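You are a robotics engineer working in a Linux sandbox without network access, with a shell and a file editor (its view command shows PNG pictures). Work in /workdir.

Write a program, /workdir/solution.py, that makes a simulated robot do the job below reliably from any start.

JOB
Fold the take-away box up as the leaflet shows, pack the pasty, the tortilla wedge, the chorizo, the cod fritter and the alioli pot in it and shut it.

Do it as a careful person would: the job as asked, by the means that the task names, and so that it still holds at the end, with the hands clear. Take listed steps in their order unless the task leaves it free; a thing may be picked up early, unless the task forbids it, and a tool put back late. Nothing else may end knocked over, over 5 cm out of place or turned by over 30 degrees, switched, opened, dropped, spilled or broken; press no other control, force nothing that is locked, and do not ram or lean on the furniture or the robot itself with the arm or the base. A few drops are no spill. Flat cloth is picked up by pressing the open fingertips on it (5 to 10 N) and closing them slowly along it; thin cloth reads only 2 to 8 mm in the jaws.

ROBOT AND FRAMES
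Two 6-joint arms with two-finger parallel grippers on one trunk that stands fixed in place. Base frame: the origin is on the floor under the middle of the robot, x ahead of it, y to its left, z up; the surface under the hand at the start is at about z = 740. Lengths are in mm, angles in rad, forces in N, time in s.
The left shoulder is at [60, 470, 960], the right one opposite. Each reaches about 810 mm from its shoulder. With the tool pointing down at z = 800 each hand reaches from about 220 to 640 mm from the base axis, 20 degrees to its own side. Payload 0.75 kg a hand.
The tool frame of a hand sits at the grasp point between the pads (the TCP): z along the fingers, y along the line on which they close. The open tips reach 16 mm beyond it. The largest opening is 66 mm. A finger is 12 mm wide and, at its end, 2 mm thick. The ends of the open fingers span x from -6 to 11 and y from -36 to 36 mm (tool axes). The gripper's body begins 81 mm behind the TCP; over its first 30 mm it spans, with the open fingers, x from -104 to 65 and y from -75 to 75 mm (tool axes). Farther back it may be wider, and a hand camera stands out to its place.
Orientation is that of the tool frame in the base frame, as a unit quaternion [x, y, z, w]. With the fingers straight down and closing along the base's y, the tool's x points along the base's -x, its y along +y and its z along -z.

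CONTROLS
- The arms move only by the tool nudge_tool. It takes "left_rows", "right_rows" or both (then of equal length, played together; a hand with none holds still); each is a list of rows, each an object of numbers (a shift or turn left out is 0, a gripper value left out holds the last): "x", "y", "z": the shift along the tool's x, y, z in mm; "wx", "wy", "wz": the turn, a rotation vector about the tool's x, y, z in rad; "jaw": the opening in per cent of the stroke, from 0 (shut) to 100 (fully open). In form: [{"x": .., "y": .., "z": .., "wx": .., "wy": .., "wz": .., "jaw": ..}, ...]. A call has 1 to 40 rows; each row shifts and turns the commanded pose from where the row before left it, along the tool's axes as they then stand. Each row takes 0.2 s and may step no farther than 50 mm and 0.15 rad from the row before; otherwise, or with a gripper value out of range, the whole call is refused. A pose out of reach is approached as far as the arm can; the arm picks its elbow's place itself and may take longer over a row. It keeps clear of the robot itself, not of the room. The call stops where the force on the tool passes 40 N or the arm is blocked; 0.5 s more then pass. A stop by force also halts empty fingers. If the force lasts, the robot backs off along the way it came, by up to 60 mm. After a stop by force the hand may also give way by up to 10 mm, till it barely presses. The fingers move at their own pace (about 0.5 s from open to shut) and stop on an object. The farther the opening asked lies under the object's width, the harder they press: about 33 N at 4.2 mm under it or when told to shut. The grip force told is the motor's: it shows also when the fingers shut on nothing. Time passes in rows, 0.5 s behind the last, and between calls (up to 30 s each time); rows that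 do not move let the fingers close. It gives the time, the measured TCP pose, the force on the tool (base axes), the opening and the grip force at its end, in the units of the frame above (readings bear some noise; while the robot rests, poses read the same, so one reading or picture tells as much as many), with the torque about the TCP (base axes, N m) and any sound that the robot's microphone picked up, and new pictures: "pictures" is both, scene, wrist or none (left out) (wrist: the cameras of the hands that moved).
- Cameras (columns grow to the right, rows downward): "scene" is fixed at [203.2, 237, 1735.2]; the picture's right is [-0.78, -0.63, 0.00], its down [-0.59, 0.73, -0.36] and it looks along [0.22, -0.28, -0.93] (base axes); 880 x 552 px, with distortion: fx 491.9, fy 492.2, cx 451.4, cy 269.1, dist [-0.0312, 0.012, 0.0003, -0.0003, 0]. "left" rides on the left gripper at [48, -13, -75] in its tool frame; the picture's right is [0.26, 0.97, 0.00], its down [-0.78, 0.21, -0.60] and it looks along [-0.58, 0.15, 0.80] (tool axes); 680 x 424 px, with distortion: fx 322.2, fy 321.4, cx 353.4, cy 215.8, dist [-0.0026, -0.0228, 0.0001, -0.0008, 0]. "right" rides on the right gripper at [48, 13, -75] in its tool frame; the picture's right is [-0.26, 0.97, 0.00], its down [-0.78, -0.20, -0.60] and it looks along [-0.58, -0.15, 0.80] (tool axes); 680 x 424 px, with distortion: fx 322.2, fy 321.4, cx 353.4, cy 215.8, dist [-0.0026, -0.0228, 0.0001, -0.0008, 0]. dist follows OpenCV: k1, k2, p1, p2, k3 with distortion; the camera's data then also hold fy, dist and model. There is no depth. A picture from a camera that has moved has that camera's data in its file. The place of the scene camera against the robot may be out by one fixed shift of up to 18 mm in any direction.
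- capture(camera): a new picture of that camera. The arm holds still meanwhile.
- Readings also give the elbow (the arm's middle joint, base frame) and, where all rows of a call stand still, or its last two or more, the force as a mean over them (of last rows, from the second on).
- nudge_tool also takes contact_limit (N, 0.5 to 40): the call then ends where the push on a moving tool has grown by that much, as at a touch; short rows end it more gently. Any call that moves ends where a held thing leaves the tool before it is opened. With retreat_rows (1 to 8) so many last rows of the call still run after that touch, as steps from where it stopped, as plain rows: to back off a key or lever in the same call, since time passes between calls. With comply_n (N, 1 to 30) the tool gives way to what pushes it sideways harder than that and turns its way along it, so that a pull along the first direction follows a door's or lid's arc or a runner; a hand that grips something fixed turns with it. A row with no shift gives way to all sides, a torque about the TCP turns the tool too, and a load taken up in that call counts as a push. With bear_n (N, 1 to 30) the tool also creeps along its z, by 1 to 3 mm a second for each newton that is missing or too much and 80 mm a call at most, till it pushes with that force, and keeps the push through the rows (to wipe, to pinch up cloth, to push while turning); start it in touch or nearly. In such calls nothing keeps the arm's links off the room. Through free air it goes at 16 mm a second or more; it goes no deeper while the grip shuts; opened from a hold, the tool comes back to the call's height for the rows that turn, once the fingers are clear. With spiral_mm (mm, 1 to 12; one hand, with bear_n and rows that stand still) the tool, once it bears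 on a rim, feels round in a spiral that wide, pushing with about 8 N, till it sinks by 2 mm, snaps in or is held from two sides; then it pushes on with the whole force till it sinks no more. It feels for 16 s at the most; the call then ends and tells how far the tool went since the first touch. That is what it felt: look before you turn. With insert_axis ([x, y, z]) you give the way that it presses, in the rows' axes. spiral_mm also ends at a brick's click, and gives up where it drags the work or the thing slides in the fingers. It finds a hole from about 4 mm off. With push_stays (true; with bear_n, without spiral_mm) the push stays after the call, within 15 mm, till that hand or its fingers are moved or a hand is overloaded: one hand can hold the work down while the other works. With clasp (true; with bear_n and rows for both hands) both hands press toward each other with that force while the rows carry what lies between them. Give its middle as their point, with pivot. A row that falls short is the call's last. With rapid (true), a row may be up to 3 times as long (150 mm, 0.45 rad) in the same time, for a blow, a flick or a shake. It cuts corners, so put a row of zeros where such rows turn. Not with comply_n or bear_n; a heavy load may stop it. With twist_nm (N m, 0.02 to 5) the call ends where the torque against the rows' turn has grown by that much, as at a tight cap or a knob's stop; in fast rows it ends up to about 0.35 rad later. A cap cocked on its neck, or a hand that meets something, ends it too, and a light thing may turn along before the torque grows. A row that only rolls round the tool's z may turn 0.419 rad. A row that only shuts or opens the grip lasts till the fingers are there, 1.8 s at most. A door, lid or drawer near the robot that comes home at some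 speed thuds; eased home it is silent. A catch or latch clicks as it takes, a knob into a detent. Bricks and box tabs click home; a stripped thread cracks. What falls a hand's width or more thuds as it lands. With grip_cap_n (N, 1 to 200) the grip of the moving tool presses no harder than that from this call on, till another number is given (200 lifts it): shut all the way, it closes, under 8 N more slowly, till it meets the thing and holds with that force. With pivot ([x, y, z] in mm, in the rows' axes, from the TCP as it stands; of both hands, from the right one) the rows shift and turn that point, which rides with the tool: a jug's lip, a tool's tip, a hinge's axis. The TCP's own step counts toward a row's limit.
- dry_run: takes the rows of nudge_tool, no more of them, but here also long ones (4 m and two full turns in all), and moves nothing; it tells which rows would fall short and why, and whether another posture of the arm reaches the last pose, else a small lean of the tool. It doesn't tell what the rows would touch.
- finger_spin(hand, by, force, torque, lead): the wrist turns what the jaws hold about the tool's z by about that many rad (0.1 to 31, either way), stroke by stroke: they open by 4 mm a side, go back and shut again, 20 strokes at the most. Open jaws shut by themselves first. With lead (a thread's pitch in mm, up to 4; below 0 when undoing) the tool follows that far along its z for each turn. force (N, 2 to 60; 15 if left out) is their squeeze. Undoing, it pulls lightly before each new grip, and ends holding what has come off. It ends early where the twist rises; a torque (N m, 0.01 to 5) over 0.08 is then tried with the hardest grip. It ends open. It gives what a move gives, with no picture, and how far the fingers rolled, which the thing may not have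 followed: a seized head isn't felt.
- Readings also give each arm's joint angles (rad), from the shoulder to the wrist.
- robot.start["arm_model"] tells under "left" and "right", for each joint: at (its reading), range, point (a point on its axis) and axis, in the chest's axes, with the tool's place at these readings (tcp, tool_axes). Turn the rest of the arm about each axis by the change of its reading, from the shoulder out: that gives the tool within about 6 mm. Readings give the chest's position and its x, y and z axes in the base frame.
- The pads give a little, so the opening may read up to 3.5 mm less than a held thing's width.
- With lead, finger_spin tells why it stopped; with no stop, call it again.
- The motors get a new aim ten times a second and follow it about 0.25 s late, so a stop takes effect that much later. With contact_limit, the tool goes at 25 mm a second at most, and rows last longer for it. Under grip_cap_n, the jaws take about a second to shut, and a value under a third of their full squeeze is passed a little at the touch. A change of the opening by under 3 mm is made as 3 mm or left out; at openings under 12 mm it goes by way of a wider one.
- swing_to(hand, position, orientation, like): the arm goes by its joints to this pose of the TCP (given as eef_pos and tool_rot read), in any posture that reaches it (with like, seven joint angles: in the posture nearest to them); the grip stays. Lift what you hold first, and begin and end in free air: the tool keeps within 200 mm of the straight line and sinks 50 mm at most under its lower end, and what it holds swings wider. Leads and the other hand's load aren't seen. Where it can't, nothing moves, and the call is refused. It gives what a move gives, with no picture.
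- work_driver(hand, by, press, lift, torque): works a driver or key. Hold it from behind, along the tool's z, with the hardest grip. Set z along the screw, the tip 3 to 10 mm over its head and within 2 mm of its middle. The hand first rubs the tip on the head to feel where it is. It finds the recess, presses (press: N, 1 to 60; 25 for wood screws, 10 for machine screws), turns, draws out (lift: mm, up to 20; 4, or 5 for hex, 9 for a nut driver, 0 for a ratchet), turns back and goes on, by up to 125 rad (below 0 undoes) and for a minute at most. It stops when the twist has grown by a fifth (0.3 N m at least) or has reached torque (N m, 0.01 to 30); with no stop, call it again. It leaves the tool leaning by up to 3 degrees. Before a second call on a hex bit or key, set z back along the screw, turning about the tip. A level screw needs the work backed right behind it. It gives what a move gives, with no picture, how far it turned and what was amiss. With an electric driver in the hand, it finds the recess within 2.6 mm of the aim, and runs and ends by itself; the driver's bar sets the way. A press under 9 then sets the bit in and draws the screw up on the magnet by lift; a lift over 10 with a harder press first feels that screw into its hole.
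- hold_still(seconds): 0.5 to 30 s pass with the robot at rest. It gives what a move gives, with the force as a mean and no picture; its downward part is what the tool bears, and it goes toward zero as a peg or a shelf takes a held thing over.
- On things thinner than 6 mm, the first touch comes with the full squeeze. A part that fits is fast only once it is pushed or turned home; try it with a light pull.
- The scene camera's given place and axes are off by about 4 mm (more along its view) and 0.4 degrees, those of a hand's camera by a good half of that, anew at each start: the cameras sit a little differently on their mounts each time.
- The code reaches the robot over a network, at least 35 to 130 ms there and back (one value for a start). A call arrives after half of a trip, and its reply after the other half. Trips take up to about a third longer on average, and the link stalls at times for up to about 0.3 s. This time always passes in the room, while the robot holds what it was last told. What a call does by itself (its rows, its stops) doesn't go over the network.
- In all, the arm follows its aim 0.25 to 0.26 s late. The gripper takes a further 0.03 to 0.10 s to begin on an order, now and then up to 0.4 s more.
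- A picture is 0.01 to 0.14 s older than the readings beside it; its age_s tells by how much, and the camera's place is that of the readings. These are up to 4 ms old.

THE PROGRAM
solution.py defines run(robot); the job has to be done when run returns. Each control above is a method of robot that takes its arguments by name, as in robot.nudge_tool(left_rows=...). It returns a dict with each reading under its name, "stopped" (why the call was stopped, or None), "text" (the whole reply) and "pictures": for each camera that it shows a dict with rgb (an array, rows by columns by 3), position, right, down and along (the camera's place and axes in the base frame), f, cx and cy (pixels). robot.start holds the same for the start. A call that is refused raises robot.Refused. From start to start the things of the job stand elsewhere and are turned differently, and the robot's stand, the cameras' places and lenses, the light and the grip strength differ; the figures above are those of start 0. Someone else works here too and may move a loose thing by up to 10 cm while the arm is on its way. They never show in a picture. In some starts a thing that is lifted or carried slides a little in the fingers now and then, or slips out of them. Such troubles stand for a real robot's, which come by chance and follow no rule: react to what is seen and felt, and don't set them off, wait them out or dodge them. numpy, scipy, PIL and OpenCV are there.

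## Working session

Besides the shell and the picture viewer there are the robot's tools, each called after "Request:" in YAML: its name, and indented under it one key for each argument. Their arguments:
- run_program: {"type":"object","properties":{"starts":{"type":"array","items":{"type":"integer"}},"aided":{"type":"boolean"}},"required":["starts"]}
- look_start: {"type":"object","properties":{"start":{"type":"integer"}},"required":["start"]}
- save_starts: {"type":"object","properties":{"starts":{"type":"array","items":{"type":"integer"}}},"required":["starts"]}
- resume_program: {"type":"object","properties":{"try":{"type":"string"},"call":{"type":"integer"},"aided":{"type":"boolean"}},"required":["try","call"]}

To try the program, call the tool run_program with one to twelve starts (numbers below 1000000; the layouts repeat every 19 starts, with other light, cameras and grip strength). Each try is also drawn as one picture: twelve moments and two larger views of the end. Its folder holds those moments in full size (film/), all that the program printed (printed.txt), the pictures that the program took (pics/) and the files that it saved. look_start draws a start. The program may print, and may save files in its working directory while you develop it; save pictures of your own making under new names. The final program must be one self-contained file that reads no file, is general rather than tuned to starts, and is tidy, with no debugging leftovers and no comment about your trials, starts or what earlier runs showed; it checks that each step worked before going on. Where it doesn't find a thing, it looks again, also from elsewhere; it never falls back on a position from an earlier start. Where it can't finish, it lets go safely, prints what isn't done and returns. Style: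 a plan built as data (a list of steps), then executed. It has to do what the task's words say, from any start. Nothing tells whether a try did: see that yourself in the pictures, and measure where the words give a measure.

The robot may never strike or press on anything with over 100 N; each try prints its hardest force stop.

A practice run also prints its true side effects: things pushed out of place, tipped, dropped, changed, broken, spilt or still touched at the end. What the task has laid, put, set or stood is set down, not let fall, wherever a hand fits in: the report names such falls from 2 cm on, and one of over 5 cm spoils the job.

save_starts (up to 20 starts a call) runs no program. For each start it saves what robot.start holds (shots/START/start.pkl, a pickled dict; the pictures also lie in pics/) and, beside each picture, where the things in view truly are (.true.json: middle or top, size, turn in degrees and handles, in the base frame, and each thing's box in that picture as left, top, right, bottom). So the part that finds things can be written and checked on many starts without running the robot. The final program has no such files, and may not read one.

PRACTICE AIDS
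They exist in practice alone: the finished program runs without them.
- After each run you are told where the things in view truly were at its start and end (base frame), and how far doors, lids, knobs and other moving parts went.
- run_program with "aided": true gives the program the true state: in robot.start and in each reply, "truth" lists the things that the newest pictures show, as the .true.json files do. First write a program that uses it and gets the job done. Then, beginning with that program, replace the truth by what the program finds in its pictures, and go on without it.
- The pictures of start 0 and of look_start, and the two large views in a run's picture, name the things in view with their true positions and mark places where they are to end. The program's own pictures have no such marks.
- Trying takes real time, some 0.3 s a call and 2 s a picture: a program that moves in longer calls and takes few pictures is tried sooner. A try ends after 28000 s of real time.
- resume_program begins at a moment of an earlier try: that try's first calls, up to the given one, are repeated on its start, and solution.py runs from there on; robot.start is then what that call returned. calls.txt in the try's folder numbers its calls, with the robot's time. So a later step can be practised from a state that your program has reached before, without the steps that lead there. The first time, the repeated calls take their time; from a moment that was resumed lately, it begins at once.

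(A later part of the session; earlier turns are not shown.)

```bash
cd /workdir; ls
```

```text
b.sh
build.sh
dev
ed.py
final.py
lg.sh
mont.py
pics
rect.py
runs
shots
sol_085.py
sol_final_a.py
sol_final_b.py
solution.py
start0
view
```

```bash
cd /workdir; cat dev/close.py; cat dev/e21.py; cat final.py
```

```text
# ---------------------------------------------------------------- shutting

AJAR = 58  # with the lid bent no farther than this, the flap hangs well above the front wall


def swing_lid(bench):
    """The right hand blocks the front wall; the left pushes the lid over, sliding down it to stand the back wall up.

    The push has to come close to the lid's crease: if that gives first, the wings run into the ears.
    """
    left, right, box = bench.left, bench.right, bench.box

    def block(off, z):
        return Pose(box.place((0, 104 + off, z)), box.R @ hand(-90, 45, -90), gap=0)

    def behind(back, lid, r, dip, gap, push=0, off=0, drag=0):
        shape = box.folded({"back": back, "lid": lid})
        R = box.R @ rx(-rad(dip)) @ axes(EY, -EZ)
        return Pose(shape.place((0, -149.5 - r, -off), "lid"), R, fingertip(-1, gap), gap,
                    shape.frame("lid")[1] @ vec(0, drag, push))

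    if box.folds["back"] < 35:
        now = box.folds["back"], box.folds["lid"], 178, 21, 12, 0
        rising = [(30, 36, 150, 12, 12, 1, 0, 1), (34, 37, 70, 16, 24, 2, 0, 2), (45, 36, 15, 29, 24, 3, 0, 3),
                  (68, 34, 12, 32, 28, 5, 0, 2)]
    else:
        now, rising = (box.folds["back"], box.folds["lid"], 12, 32, 28, 0), []
    keys = [(*now, 14, 0), (*now, 0, 0), *rising, (91, 33, 12, 32, 33, 7, 0, 1), (91, 35, 45, 34, OPEN, 7, 0, 0),
            (91, 48, 45, 42, OPEN, 6, 0, 2), (91, AJAR, 45, 49, OPEN, 6, 0, 1)]
    start = behind(*keys[0])
    bench.approach(right, block(30, 70))
    bench.line(right, [block(12, 27), block(2, 27)], step=15); say('stop', right)
    bench.travel(left, start._replace(point=start.point - 50 * box.R[:, 1]), box)
    bench.line(left, [start]); say('under')
    for a, b in zip(keys, keys[1:]):
        bench.line(left, sweep(behind, [a, b], (4, 2, 10, 5, 8, 2, 4, 2)), loose=True); say(str(b))
    bench.line(left, [astride_rear(box, AJAR)] * 2, loose=True); say('astride')
    bench.line(right, [block(40, 70)])


def astride_rear(box, lid, forward=0):
    """One finger on the back wall and one on the half-shut lid."""
    shape = box.folded({"back": 90, "lid": lid})
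    top, wall = shape.place((0, -194.5, 0), "lid"), shape.place((0, -130, 0), "back")
    gap = np.linalg.norm(top - wall) + 0.8
    return Pose(wall, axes(np.cross(top - wall, box.R[:, 0]), wall - top), fingertip(1, gap), gap,
                forward * box.R[:, 1] - 6 * EZ)


def shut(bench):
    """With the left hand astride the rear, the right one bends the flap in behind the front wall and presses the lid home."""
    left, right, box = bench.left, bench.right, bench.box

    def astride_flap(lid, flap, off=0, wide=0, down=0, back=0):
        shape = box.folded({"back": 90, "lid": lid, "flap": flap})
        top, face = shape.place((0, -302.5, 0), "lid"), shape.place((0, -369.5, -wide), "flap")
        gap = min(np.linalg.norm(face - top) + 0.8, OPEN)
        R = axes(np.cross(face - top, box.R[:, 0]), top - face)
        return Pose(top - off * R[:, 2], R, fingertip(1, gap), gap, -down * EZ - back * box.R[:, 1])

    def on_lid(lid, lean, gap, down, back):
        top = box.folded({"back": 90, "lid": lid}).place((0, -302.5, 0), "lid")
        return Pose(top, box.R @ hand(-90, lean, -90), fingertip(1, gap), gap, -down * EZ - back * box.R[:, 1])

    def follow(make, keys, per, rear):
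        for k in range(len(keys) - 1):
            poses = sweep(make, keys[k:k + 2], per)
            backing = [astride_rear(box, *values) for values in np.linspace(*rear[k:k + 2], len(poses) + 1)[1:]]
            bench.together({right: poses, left: backing}, loose=True); say(str(keys[k + 1]), right)
            if right.shortfall() > 13:
                raise Trouble("the flap has caught on the front wall")

    swing_lid(bench)
    bend = np.clip(box.folds["flap"], 45, 76)
    tuck = [(62, bend, 42, 10, 0, 0), (65, bend, 0, 10, 0, 0), (69, 76, 0, 4, 1, 0), (71, 110, 0, 0, 2, 5),
            (78, 110, 0, 0, 2, 5), (81.5, 106, 0, 0, 2, 5)]
    # The hand rolls round its upper fingertip and opens little by little, so that the lid can't spring up meanwhile.
    press = [(81.5, 30, 44, 2, 5), (82, 17, 44, 3, 2), (85, 4, OPEN, 4, 0), (90, 4, OPEN, 4, 0), (90, 4, OPEN, 15, 0)]
    bench.travel(right, astride_flap(*tuck[0]), box.folded({"back": 90, "lid": 62}))
    follow(astride_flap, tuck, (2, 5, 10, 5, 2, 2), [(AJAR, 0)] * 3 + [(60, 5), (65, 5), (66, 5)])
    follow(on_lid, press, (1.5, 3, 3.5, 4, 3), [(66, 5), (66, 2)] + [(66, 0)] * 3)
    for arm in (left, right):
        here = Pose(*arm.pose(arm.aim), np.zeros(3))
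        bench.line(arm, [here.drawn_back(length) for length in (0, 10, 90)], step=15); say('off', arm)
    bench.box = box.folded({"back": 89, "lid": 92, "flap": 87})
    park(bench, right)
def run(robot):
    spy=G['spy']=Spy(robot); r=robot.start; T=spy.things; g=lambda n:T.get('take-away box '+n,{}).get('centre')
    print('start',spy.state(),'R',r['right_eef_pos'],'F',r['right_wrist_force'],'flap',g('lid flap'),'rim',g('wall top'),'lid',g('lid'))
    spy.start=pickle.load(open('/workdir/shots/0/start.pkl','rb')); bench=G['bench']=Bench(spy)
    restore(bench,pickle.load(open('/workdir/runs/101_start301/marks.pkl','rb'))['shut the box']); bench.reply=r
    try:
        for arm in bench.arms.values(): arm.read(r)
        for arm in bench.arms.values(): bench.anchor(arm); arm.aim=arm.q.copy(); arm.push=np.zeros(3)
        say('anchored',bench.right)
        for arm in (bench.left,bench.right):
            here = Pose(*arm.pose(arm.aim), np.zeros(3))
            bench.line(arm, [here.drawn_back(length) for length in (0, 10, 90)], step=15); say('off', arm)
        bench.box = bench.box.folded({"back": 89, "lid": 92, "flap": 87}); park(bench, bench.right)
        bench.look('back','lid','flap')
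        back_off(bench,True); bench.look('back','lid','flap')
        shut(bench); bench.look('back','lid','flap')
    except Exception: print(traceback.format_exc()[-300:])
    finally: open('log.txt','w').write(''.join(LOG))
"""Builds the final solution.py: the dev sources without any logging."""
import ast,builtins,re,sys
src=''.join(open(f'/workdir/dev/{n}.py').read() for n in 'arm ctl box see bench fold lid pack close plan'.split())
lines=src.split('\n'); cuts=[]
for node in ast.walk(ast.parse(src)):
    if isinstance(node,ast.Expr) and isinstance(node.value,ast.Call) and getattr(node.value.func,'id','') in('say','note','report','tell'):
        assert node.lineno==node.end_lineno; cuts.append((node.lineno-1,node.col_offset,node.end_col_offset))
for i,a,b in sorted(cuts,reverse=True):
    l=lines[i]; head=l[:a]
    lines[i]=(head[:-2]+l[b:]) if head.endswith('; ') else None if not head.strip() and not l[b:] else 1/0
out='\n'.join(l for l in lines if l is not None)
tree=ast.parse(out); names=[n for n in ast.walk(tree) if isinstance(n,ast.Name)]
defined={n.id for n in names if not isinstance(n.ctx,ast.Load)}|{n.name for n in ast.walk(tree) if isinstance(n,(ast.FunctionDef,ast.ClassDef,ast.ExceptHandler))}|{a.arg for a in ast.walk(tree) if isinstance(a,ast.arg)}|{(a.asname or a.name) for a in ast.walk(tree) if isinstance(a,ast.alias)}
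used={n.id for n in names if isinstance(n.ctx,ast.Load)}|{n.attr for n in ast.walk(tree) if isinstance(n,ast.Attribute) and isinstance(n.ctx,ast.Load)}
print('undefined',{n.id for n in names}-defined-set(dir(builtins)),'unused',{d for d in defined-used if d and not d.startswith('_')})
print('attributes never read',{n.attr for n in ast.walk(tree) if isinstance(n,ast.Attribute)}-used,'| lines',out.count('\n'),'longest',max(map(len,out.split('\n'))),'semicolons',[l for l in out.split('\n') if '; ' in l and '"""' not in l][:3])
open(sys.argv[1] if len(sys.argv)>1 else '/workdir/solution.py','w').write(out)
```

```bash
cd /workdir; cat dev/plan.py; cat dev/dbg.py
```

```text
# ---------------------------------------------------------------- the plan

class Step(NamedTuple):
    """What to do, with what, and between which angles the creases then have to be seen."""
    name: str
    do: Callable
    given: tuple = ()
    folds: dict = {}


def ear_step(where, end):
    panel, x, y = f"{where} {end} ear", 1 if where == "far" else -1, 1 if end == "front" else -1
    return Step(f"fold in the {panel}", fold_ear, (panel, x, y), {panel: (70, 110)})


def wing_steps(wing, sign):
    return [Step(f"fold the {wing}", fold_wing, (wing, sign), {wing: (58, 110)}),
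            Step(f"press the crease of the {wing}", nip_wing, (wing, sign), {wing: (84, 110)})]


PLAN = [
    Step("find the blank", find_blank),
    Step("gauge the left arm", gauge, ("left", (130, -230), 12)),
    Step("gauge the right arm", gauge, ("right", (-170, -370), 10)),
    Step("find the food", find_tray),
    Step("take hold of the flap", hold_flap),
    Step("fold up the near side", fold_side, (Grip("near side", (-123, 0), 15, 1), (425, 320), 144.5), {"near side": (74, 100)}),
    Step("fold up the far side", fold_side, (Grip("far side", (124, 40), 205, 1), (350, 335), -96.5), {"far side": (74, 100)}),
    ear_step("far", "back"), ear_step("far", "front"), ear_step("near", "front"), ear_step("near", "back"),
    Step("crease the front wall", crease_front, (), {"front": (15, 60), "rim": (50, 100)}),
    Step("roll the front wall over the ears", roll_over, (), {"front": (82, 100), "near side": (74, 100), "far side": (74, 100)}),
    Step("click the tabs into their slots", latch, (), {"front": (85, 95)}),
    Step("fold up the back wall", raise_back, (), {"back": (10, 45), "lid": (10, 45)}),
    Step("turn the box toward the food", turn_round),
    *wing_steps("near wing", -1), *wing_steps("far wing", 1),
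    Step("fold the flap", fold_flap, (), {"flap": (65, 95)}),
    Step("draw the box near", draw_near),
    *(Step(f"pack the {name}", pack, (name,)) for name in FOODS),
    Step("shut the box", shut, (), {"back": (82, 97), "lid": (84, 100), "flap": (70, 110)}),
]


def let_go(bench, arm):
    """Opens the hand and draws it back as far as it will go."""
    here = Pose(*arm.pose(), np.zeros(3), min(arm.gap + 25, OPEN))
    for back, up in ((0, 0), (0, 0), (20, 0), (45, 15), (60, 40)):
        with suppress(Trouble):
            bench.line(arm, [here.drawn_back(back).raised(up)] * 2, step=12, loose=True, grip_cap_n=200)


def back_off(bench, keep_flap):
    """Frees the hands after a mishap; the right one first sets down what it holds."""
    let_go(bench, bench.left)
    if bench.way_down and bench.right.gap > 0.8:
        with suppress(Trouble):
            bench.line(bench.right, bench.way_down, step=12, loose=True)
    if not (keep_flap and has_card(bench.right)):
        bench.way_down = []
        let_go(bench, bench.right)


def attempt(bench, step):
    """Does a step and checks it, and tries again after a mishap. Gives the last trouble, or None."""
    trouble = None
    for _ in range(4):
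        try:
            if trouble:
                back_off(bench, keep_flap=True)
                if bench.box:
                    bench.look(*step.folds)
            step.do(bench, *step.given)
            folds = bench.look(*step.folds).folds if step.folds else {}
            for panel, (least, most) in step.folds.items():
                if not least <= folds[panel] <= most:
                    raise Trouble(f"the {panel} stands at {folds[panel]:.0f} degrees")
            return None
        except (Trouble, ValueError) as error:  # a ValueError comes of a picture with nothing to measure
            trouble = str(error); note('TROUBLE', trouble)
            print(f"Trying to {step.name}: {trouble}.")
    return trouble


def run(robot):
    bench = Bench(robot)
    for number, step in enumerate(PLAN):
        trouble = attempt(bench, step)
        if trouble:
            back_off(bench, keep_flap=False)
            print(f"Gave up, as {trouble}. Not done: {', '.join(left.name for left in PLAN[number:])}.")
            return
    print("The box is folded, packed and shut.")

import pickle, os, time, traceback
np.set_printoptions(precision=1,suppress=True,linewidth=200)
LONG={'right side':'near side','left side':'far side','right front ear':'near front ear','left front ear':'far front ear','right back ear':'near back ear','left back ear':'far back ear','front wall':'front','wall top':'rim','inner wall':'liner','back wall':'back','lid':'lid','right lid wing':'near wing','left lid wing':'far wing','lid flap':'flap'}
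def short(n): return n if ' ' not in n else ''.join(w[0] for w in n.split())
G={}; LOG=[]
def note(*a,end='\n'): LOG.append(' '.join(map(str,a))+end)
class Spy:
    """Logs each call; keeps the latest truth."""
    def __init__(s,robot):
        s.r=robot; s.start=robot.start; s.Refused=robot.Refused; s.log=[]; s.ang={}; s.n=0; s.box=None; s.things={}; s.see(robot.start)
    def see(s,r):
        s.fresh={}
        for t in r.get('truth',[]):
            s.things[t['name']]=t
            if t['name']=='take-away box': s.box=t
            if 'now' in t and t['name'][14:] in LONG: s.ang[LONG[t['name'][14:]]]=s.fresh[LONG[t['name'][14:]]]=t['now']
        if r.get('heard'): note('   HEARD',r['heard'])
        if r.get('stopped'): note('   STOP #%d'%s.n,r['stopped'][:110])
    def __getattr__(s,name):
        def f(**k):
            r=getattr(s.r,name)(**k); s.n+=1; s.see(r); s.t=r.get('t',0); s.log.append((name,k,{a:b for a,b in r.items() if a!='pictures'})); return r
        return f
    def state(s): return (f"#{s.n} box {[int(x) for x in s.box['centre']]} y{s.box['yaw']-180:.0f} t{s.box['tilt']:.0f} " if s.box else f'#{s.n} ')+' '.join(f"{short(k)}={v:.0f}" for k,v in s.fresh.items() if abs(v)>1.9)
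def say(tag,arm=None):
    spy,b=G['spy'],G['bench']; arm=arm or b.left
    note(' ',tag,spy.state(),'| gap',arm.gap,'F',np.round(b.reply[arm.side+"_wrist_force"]).astype(int),'gf %.0f'%b.reply[arm.side+'_gripper_force'],'err',np.round(arm.pose()[0]-arm.pose(arm.aim)[0]).astype(int))
def report(bench,box,borne,belied,views):
    spy=G['spy']; t=spy.box; G.setdefault('looks',[]).append((spy.n,bench.box.p,bench.box.R,bench.box.folds,box.p,box.R,box.folds,[v.place for v in views],dict(spy.fresh),t))
    note(f'  look #{spy.n} {borne}/{belied}',box.p[:2],'%.1f'%box.yaw,('d %s %.1f'%(box.p[:2]-t['centre'][:2],np.degrees(wrap(rad(box.yaw-t['yaw']+180))))) if t else '',' '.join(f'{short(k)}={v:.0f}'+(f'({spy.fresh[k]:.0f})' if k in spy.fresh else '') for k,v in box.folds.items()))
def tell(name,spot):
    t=G['spy'].things.get(name); note('  food',name,spot.point[:2],'%.0f'%spot.bearing,('d %s %.0f z %.0f'%(spot.point[:2]-t['centre'][:2],(spot.bearing-t['yaw']+90)%180-90,t['centre'][2])) if t else '')
def snapshot(bench):
    return pickle.dumps(dict(n=G['spy'].n,arms={k:a.__dict__ for k,a in bench.arms.items()},box=bench.box and (bench.box.p,bench.box.R,bench.box.folds),rest=[tuple(p) for p in bench.way_down],foods={k:tuple(v) for k,v in bench.foods.items()},other={k:v for k,v in bench.__dict__.items() if k not in('robot','arms','left','right','reply','box','way_down','foods')}))
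def restore(bench,blob):
    d=pickle.loads(blob); G['spy'].n=d['n']; bench.__dict__.update(d['other'])
    for k,a in d['arms'].items(): bench.arms[k].__dict__.update(a)
    bench.box=d['box'] and Box(*d['box']); bench.way_down=[Pose(*p) for p in d['rest']] if isinstance(d['rest'],list) else []; bench.foods={k:Spot(*v) for k,v in d['foods'].items()}
def run(robot):
    spy=G['spy']=Spy(robot); first=0; marks={}; t0=time.time(); done=[]
    if RESUME[0]:
        spy.start=pickle.load(open('/workdir/shots/0/start.pkl','rb')); bench=G['bench']=Bench(spy)
        marks=pickle.load(open(f'/workdir/runs/{RESUME[0]}/marks.pkl','rb')); first=[s.name for s in PLAN].index([n for n in marks if RESUME[1] in n][0]); restore(bench,marks[PLAN[first].name])
        marks={k:v for k,v in marks.items() if pickle.loads(v)['n']<=spy.n}
    else: bench=G['bench']=Bench(spy)
    try:
        for step in PLAN[first:]:
            marks[step.name]=snapshot(bench); note(f'== {step.name} #{spy.n} t={getattr(spy,"t",0) if "t" in spy.__dict__ else 0:.0f} real={time.time()-t0:.0f}'); k=len(LOG)
            trouble=attempt(bench,step); again=sum('TROUBLE' in l for l in LOG[k:])
            if again: print(step.name,'|',*[l[8:70].strip()+';' for l in LOG[k:] if l.startswith('TROUBLE')])
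            if trouble: back_off(bench,False); print('GAVE UP'); break
            if UNTIL and UNTIL in step.name: break
        else: print('ALL DONE')
    except SystemExit: pass
    except Exception: print(traceback.format_exc()[-700:])
    finally:
        print('real %.0f s'%(time.time()-t0))
        open('log.txt','w').write(''.join(LOG)); pickle.dump(spy.log,open('log.pkl','wb')); pickle.dump(marks,open('marks.pkl','wb')); pickle.dump(G.get('looks'),open('looks.pkl','wb'))
```

```bash
cd /workdir; cat dev/bench.py; cat dev/box.py
```

```text
class Bench(Rig):
    """The robot with all that it has found out about the table and the box."""

    def __init__(self, robot):
        super().__init__(robot)
        self.scene = camera_place(robot.start["pictures"]["scene"])
        self.white = {"scene": table_colour(robot.start["pictures"]["scene"])}  # how each camera shows the table
        self.vantage = 330, 90, 90  # distance, bearing and slope from which the left hand looks at the box
        self.box = None
        self.edge = None  # x of the table's near edge
        self.way_down = []  # the poses by which the right hand can set down what it holds
        self.foods = {}  # where each was last seen
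        self.grasps = Counter()  # how often each has been taken

    def views(self, arm, pictures="wrist"):
        taken = self.call("nudge_tool", **{arm.side + "_rows": [{}]}, pictures=pictures)["pictures"]
        self.white.setdefault(arm.side, table_colour(taken[arm.side]))  # a hand's first look is at the blank on the table
        places = {arm.side: arm.camera(), "scene": self.scene}
        return [View(taken[camera], place, self.white[camera]) for camera, place in places.items() if camera in taken]

    def viewpoints(self, arm, target, distance, bearing, slope, room=40):
        """The poses, with room around them, in which the hand's camera looks at the target from this side."""
        lens, view = arm.lens()
        along = -rz(rad(bearing)) @ vec(np.cos(rad(slope)), 0, np.sin(rad(slope)))
        poses = [Pose(target - distance * along, axes(along, rz(rad(roll)) @ EX) @ view.T, lens, OPEN) for roll in range(5, 360, 20)]
        measure = self.clearance(arm, OPEN, self.box)
        return [pose for pose in poses if self.ease(arm, [pose]) > 0.7 and measure([arm.posture(pose)])[0] > room]

    def watch(self, arm, target, distance, bearing, slope):
        """Takes the hand's camera there, or as near as may be, with the picture's length along the table."""
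        for more, aside, flatter in itertools.product((0, 40, -40), (0, 45, -45, 90, -90, 180), (0, 12, 24)):
            poses = self.viewpoints(arm, target, distance + more, bearing + aside, slope - flatter)
            if poses:
                pose = max(poses, key=lambda pose: abs((pose.axes @ arm.lens()[1])[1, 0])
                           - 0.2 * np.abs(arm.posture(pose) - arm.aim).max())
                return self.travel(arm, pose, self.box)
        raise Trouble(f"the {arm.side} hand finds no place to look from")

    def look(self, *changed):
        """Measures the box anew; changed names the creases that may lie anywhere."""
        middle = (2 * self.box.p + self.box.place((0, -246, 0), "lid")) / 3
        for vantage in (self.vantage, (380, 135, 65), (400, 70, 55)):
            self.watch(self.left, middle, *vantage)
            views = self.views(self.left, "both")
            for lost in (False, True):
                spreads = {**dict.fromkeys(self.box.folds, 7 if lost else 2), **dict.fromkeys(changed, 10)}
                box = fit_box(views, search(views, self.box, 140) if lost else self.box, spreads)
                for panel in changed:
                    box = fit_box(views, scan_fold(views, box, panel), spreads)
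                borne, belied = np.sum([agreement(view, box) for view in views], 0)
                report(self, box, borne, belied, views)
                if borne > 80 and belied < 0.12 * borne:
                    self.box = box
                    return box
        raise Trouble("the box can't be made out")

    def overview(self):
        return View(self.robot.capture(camera="scene")["pictures"]["scene"], self.scene, self.white["scene"])

    def approach(self, arm, pose):
        """Takes the hand to a pose beside the box, and makes sure that the box has stayed meanwhile."""
        self.travel(arm, pose, self.box)
        borne, belied = agreement(self.overview(), self.box); note(f'  approach {borne}/{belied}')
        if belied > 12 + 0.3 * borne:
            raise Trouble("the box has been moved")

    def press(self, arm, pose, force):
        """Sets the fingertips down from above on the card at this pose, and presses."""
        self.approach(arm, pose.raised(72))
        self.line(arm, [pose.raised(8)], step=15)
        self.line(arm, [pose, pose._replace(push=-force * EZ)], step=3)

    def lift_off(self, arm):
        here = Pose(*arm.pose(arm.aim), np.zeros(3))
        self.line(arm, [here.raised(height) for height in (0, 8, 85)], step=15)


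def table_edge(view):
    """The x at which the bright table begins."""
    xs = np.arange(130.0, 380, 2)
    points = np.stack(np.meshgrid(xs, np.arange(-200.0, 550, 10), [TABLE]), -1)[:, :, 0]
    profile = np.percentile(sample(view.light, view.project(points)), 75, axis=0)
    return xs[2 + np.argmax(profile[4:] - profile[:-4])]


def find_blank(bench):
    """Finds the flat blank in the scene picture, with the arms drawn aside if they hide too much of it."""
    for arm in bench.arms.values():
        bench.anchor(arm)
    for arm in (None, bench.left, bench.right):
        if arm:
            park(bench, arm)
        view = bench.overview()
        box = fit_box([view], search([view], Box(vec(470, 250, TABLE), np.eye(3)), 220), {})
        borne, belied = agreement(fit_camera(view, box, 12, 0.007)[0], box)
        if borne > 110 and belied < 0.1 * borne:
            bench.box, bench.edge = box, table_edge(view)
            bench.far = max(bench.far, box.p[0] + 175)
            return
    raise Trouble("the blank is not to be seen")


def park(bench, arm):
    bench.travel(arm, Pose(vec(380, np.sign(arm.shoulder[1]) * 420, 960), hand(90), gap=OPEN), bench.box)


def gauge(bench, side, stretch, count):
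    """Learns how the arm truly stands against its readings, from pictures of the flat blank in many postures."""
    arm, first = bench.arms[side], side == "left"
    if not first:
        bench.look()
    blank = bench.box
    poses = [pose for y, x in zip(np.linspace(*stretch, 4), (-50, 50, -50, 50))
             for distance, bearing, slope in [(270, 0, 90)] + [(210, b, s) for b in range(0, 360, 45) for s in (70, 48)]
             for pose in bench.viewpoints(arm, blank.place((x, y, 0)), distance, bearing, slope, room=60)]
    postures = np.array([arm.posture(pose) for pose in poses]) * (2, 1, 1, 1, 2, 0.7)
    chosen = [int(np.argmax([pose.point[2] for pose in poses]))]
    while len(chosen) < count:
        apart = np.linalg.norm(postures[:, None] - postures[chosen], axis=2).min(1)
        chosen.append(int(np.argmax(apart - 0.4 * np.linalg.norm(postures - postures.mean(0), axis=1))))
    sights, misfit = [], np.inf
    for index in chosen[:1] + sorted(chosen[1:], key=lambda k: postures[k, 5]):
        bench.travel(arm, poses[index], bench.box)
        view, edges = fit_camera(bench.views(arm)[0], bench.box, 12, 0.04)
        borne, belied = agreement(view, bench.box)
        note(f'{borne}/{belied}', end=' ')
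        if borne > 40 and belied < 0.1 * borne:
            sights.append((arm.q, view, edges))
            arm.errors, bench.box, misfit = fit_arm(arm, sights, blank, 1 if first else 0.01)
    note('\n   misfit %.2f' % misfit, np.round(arm.errors[:6] * 1000), arm.errors[6:12])
    if len(sights) < 0.7 * count or misfit > 3:
        bench.box = blank
        bench.look()
        raise Trouble("the pictures don't agree")
    if first:
        park(bench, arm)
        bench.scene = fit_camera(bench.overview(), bench.box, 12, 0.007)[0].place
        bench.edge += bench.box.p[0] - blank.p[0]


# ---------------------------------------------------------------- the box

CARD = 3.0


def mirrored(half):
    return half + [(-x, y) for x, y in reversed(half)]


def blank_panels():
    """Each panel of the flat blank: its parent, a point on its crease, the way out from there, and its outline.

    The origin is the middle of the floor; y points to the front wall and x to the far side.
    """
    panels = {
        "floor": (None, (0, 0), (0, 1), mirrored([(96.5, 101.5), (96.5, -101.5)])),
        "front": ("floor", (0, 101.5), (0, 1), mirrored([(97, 149.5), (97, 101.5)])),
        "rim": ("front", (0, 149.5), (0, 1), mirrored([(93, 156.3), (93, 149.5)])),
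        "liner": ("rim", (0, 156.3), (0, 1),
                  mirrored([(37, 203), (38, 206), (70, 206), (71, 203), (91, 203), (93, 156.3)])),
        "back": ("floor", (0, -101.5), (0, -1), mirrored([(96.5, -101.5), (96.5, -149.5)])),
        "lid": ("back", (0, -149.5), (0, -1), mirrored([(92, -149.5), (92, -342.5)])),
        "flap": ("lid", (0, -342.5), (0, -1), mirrored([(89, -342.5), (76, -382.5)])),
    }
    paired = {
        "side": ("floor", (96.5, 0), (1, 0), [(96.5, 100), (144.5, 100), (144.5, -100), (96.5, -100)]),
        "front ear": ("side", (121, 98), (0, 1), [(99, 158), (133, 158), (143, 138), (143, 98), (99, 98)]),
        "back ear": ("side", (121, -98), (0, -1), [(99, -98), (143, -98), (143, -134), (133, -154), (99, -154)]),
        "wing": ("lid", (92, -255), (1, 0),
                 [(92, -154), (105, -160.5), (116, -171), (132, -198), (132, -321), (92, -337)]),
    }
    for where, sign in (("near ", -1), ("far ", 1)):
        for name, (parent, point, out, outline) in paired.items():
            flip = vec(sign, 1)
            panels[where + name] = (where + parent if parent in paired else parent, flip * point, flip * out,
                                    (flip * outline)[::sign])
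    return {name: (parent, vec(*point, CARD / 2), vec(*out, 0), np.array(outline, float))
            for name, (parent, point, out, outline) in panels.items()}


PANELS = blank_panels()


class Box:
    """Where the floor of the box is, and how far each crease is folded, in degrees."""

    def __init__(self, p, R, folds=None):
        self.p, self.R, self.folds = p, R, dict(folds or {})
        self.frames = {"floor": (p, R)}

    @property
    def yaw(self):
        return np.degrees(np.arctan2(self.R[1, 0], self.R[0, 0]))

    def lying(self, x, y, yaw):
        return Box(vec(x, y, TABLE), rz(rad(yaw)), self.folds)

    def folded(self, folds):
        return Box(self.p, self.R, {**self.folds, **folds})

    def tipped(self, point, axis, angle):
        """The box turned as a whole about a line of its own."""
        R = self.R @ turn(axis * rad(angle))
        return Box(self.p + (self.R - R) @ point, R, self.folds)

    def frame(self, panel="floor"):
        """The shift and turn that take this panel from the flat drawing to its place."""
        if panel not in self.frames:
            parent, point, out, _ = PANELS[panel]
            p, R = self.frame(parent)
            fold = turn(vec(out[1], -out[0], 0) * rad(self.folds.get(panel, 0)))
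            self.frames[panel] = p + R @ (point - fold @ point), R @ fold
        return self.frames[panel]

    def place(self, point, panel="floor"):
        p, R = self.frame(panel)
        return p + np.asarray(point, float) @ R.T

    def distances(self, but=None):
        """A function that tells how far points are from the card, one panel left out if need be."""
        slabs = [(*self.frame(name), outline.min(0), outline.max(0)) for name, (*_, outline) in PANELS.items() if name != but]

        def measure(points):
            nearest = np.full(len(points), np.inf)
            for p, R, low, high in slabs:
                local = (points - p) @ R
                nearest = np.minimum(nearest, block_distance(local, np.r_[low, 0], np.r_[high, CARD]))
            return nearest

        return measure
```

```bash
cd /workdir; python3 final.py; ls runs | tail -20; ls runs/100_start301; tail -70 runs/100_start301/calls.txt | cut -c1-170; cat runs/100_start301/printed.txt
```

```text
undefined set() unused {'run'}
attributes never read set() | lines 1780 longest 137 semicolons ['fit first tells how each arm truly stands against its readings. PLAN, at the end, lists the steps; each is checked,', '    The origin is the middle of the floor; y points to the front wall and x to the far side.', '    The fresh crease is stiff and needs a deep grip; a shallow one then leaves the hand room to fold it all the way.']
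099_start107
100_start300
100_start301
100_start302
100_start303
100_start304
100_start305
100_start306
100_start307
100_start308
100_start309
100_start310
100_start311
101_start104
101_start301
101_start302
101_start310
102_start301
103_start301
104_start301
calls.txt
film
film.png
pics
printed.txt
solution.py
454 1254.5 s nudge_tool
455 1262.6 s nudge_tool
456 1264.9 s nudge_tool
457 1266.5 s nudge_tool
458 1267.6 s nudge_tool
459 1268.6 s nudge_tool
460 1269.8 s nudge_tool
461 1271.5 s nudge_tool
462 1273.2 s nudge_tool
463 1275.0 s nudge_tool
464 1276.0 s nudge_tool
465 1277.2 s nudge_tool
466 1278.9 s nudge_tool
467 1280.5 s nudge_tool
468 1286.2 s nudge_tool
469 1287.1 s nudge_tool
470 1296.3 s nudge_tool
471 1297.7 s nudge_tool
472 1297.8 s capture
473 1299.5 s nudge_tool
474 1306.9 s nudge_tool
475 1308.1 s nudge_tool
476 1309.5 s nudge_tool
477 1312.7 s nudge_tool
478 1314.3 s nudge_tool
479 1316.4 s nudge_tool
480 1318.2 s nudge_tool
481 1319.5 s nudge_tool
482 1320.7 s nudge_tool
483 1328.8 s nudge_tool
484 1330.8 s nudge_tool
485 1332.5 s nudge_tool
486 1333.5 s nudge_tool
487 1334.5 s nudge_tool
488 1335.9 s nudge_tool
489 1337.5 s nudge_tool
490 1339.1 s nudge_tool
491 1341.0 s nudge_tool
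492 1342.0 s nudge_tool
493 1343.2 s nudge_tool
494 1344.9 s nudge_tool
495 1346.5 s nudge_tool
496 1352.5 s nudge_tool
497 1353.3 s nudge_tool
498 1362.4 s nudge_tool
499 1363.6 s nudge_tool
500 1363.7 s capture
501 1365.4 s nudge_tool
502 1372.9 s nudge_tool
503 1374.1 s nudge_tool
504 1375.6 s nudge_tool
505 1378.4 s nudge_tool
506 1380.0 s nudge_tool
507 1382.1 s nudge_tool
508 1383.9 s nudge_tool
509 1385.2 s nudge_tool
510 1386.4 s nudge_tool
511 1394.6 s nudge_tool
512 1396.6 s nudge_tool
513 1398.2 s nudge_tool
514 1399.3 s nudge_tool
515 1400.3 s nudge_tool
516 1401.6 s nudge_tool
517 1403.2 s nudge_tool
518 1404.9 s nudge_tool
519 1406.7 s nudge_tool
520 1407.8 s nudge_tool
521 1409.0 s nudge_tool
522 1410.6 s nudge_tool
523 1412.2 s nudge_tool
Trying to shut the box: the lid stands at 81 degrees.
Trying to shut the box: the flap has caught on the front wall.
Trying to shut the box: the flap has caught on the front wall.
Trying to shut the box: the flap has caught on the front wall.
Gave up, as the flap has caught on the front wall. Not done: shut the box.
```

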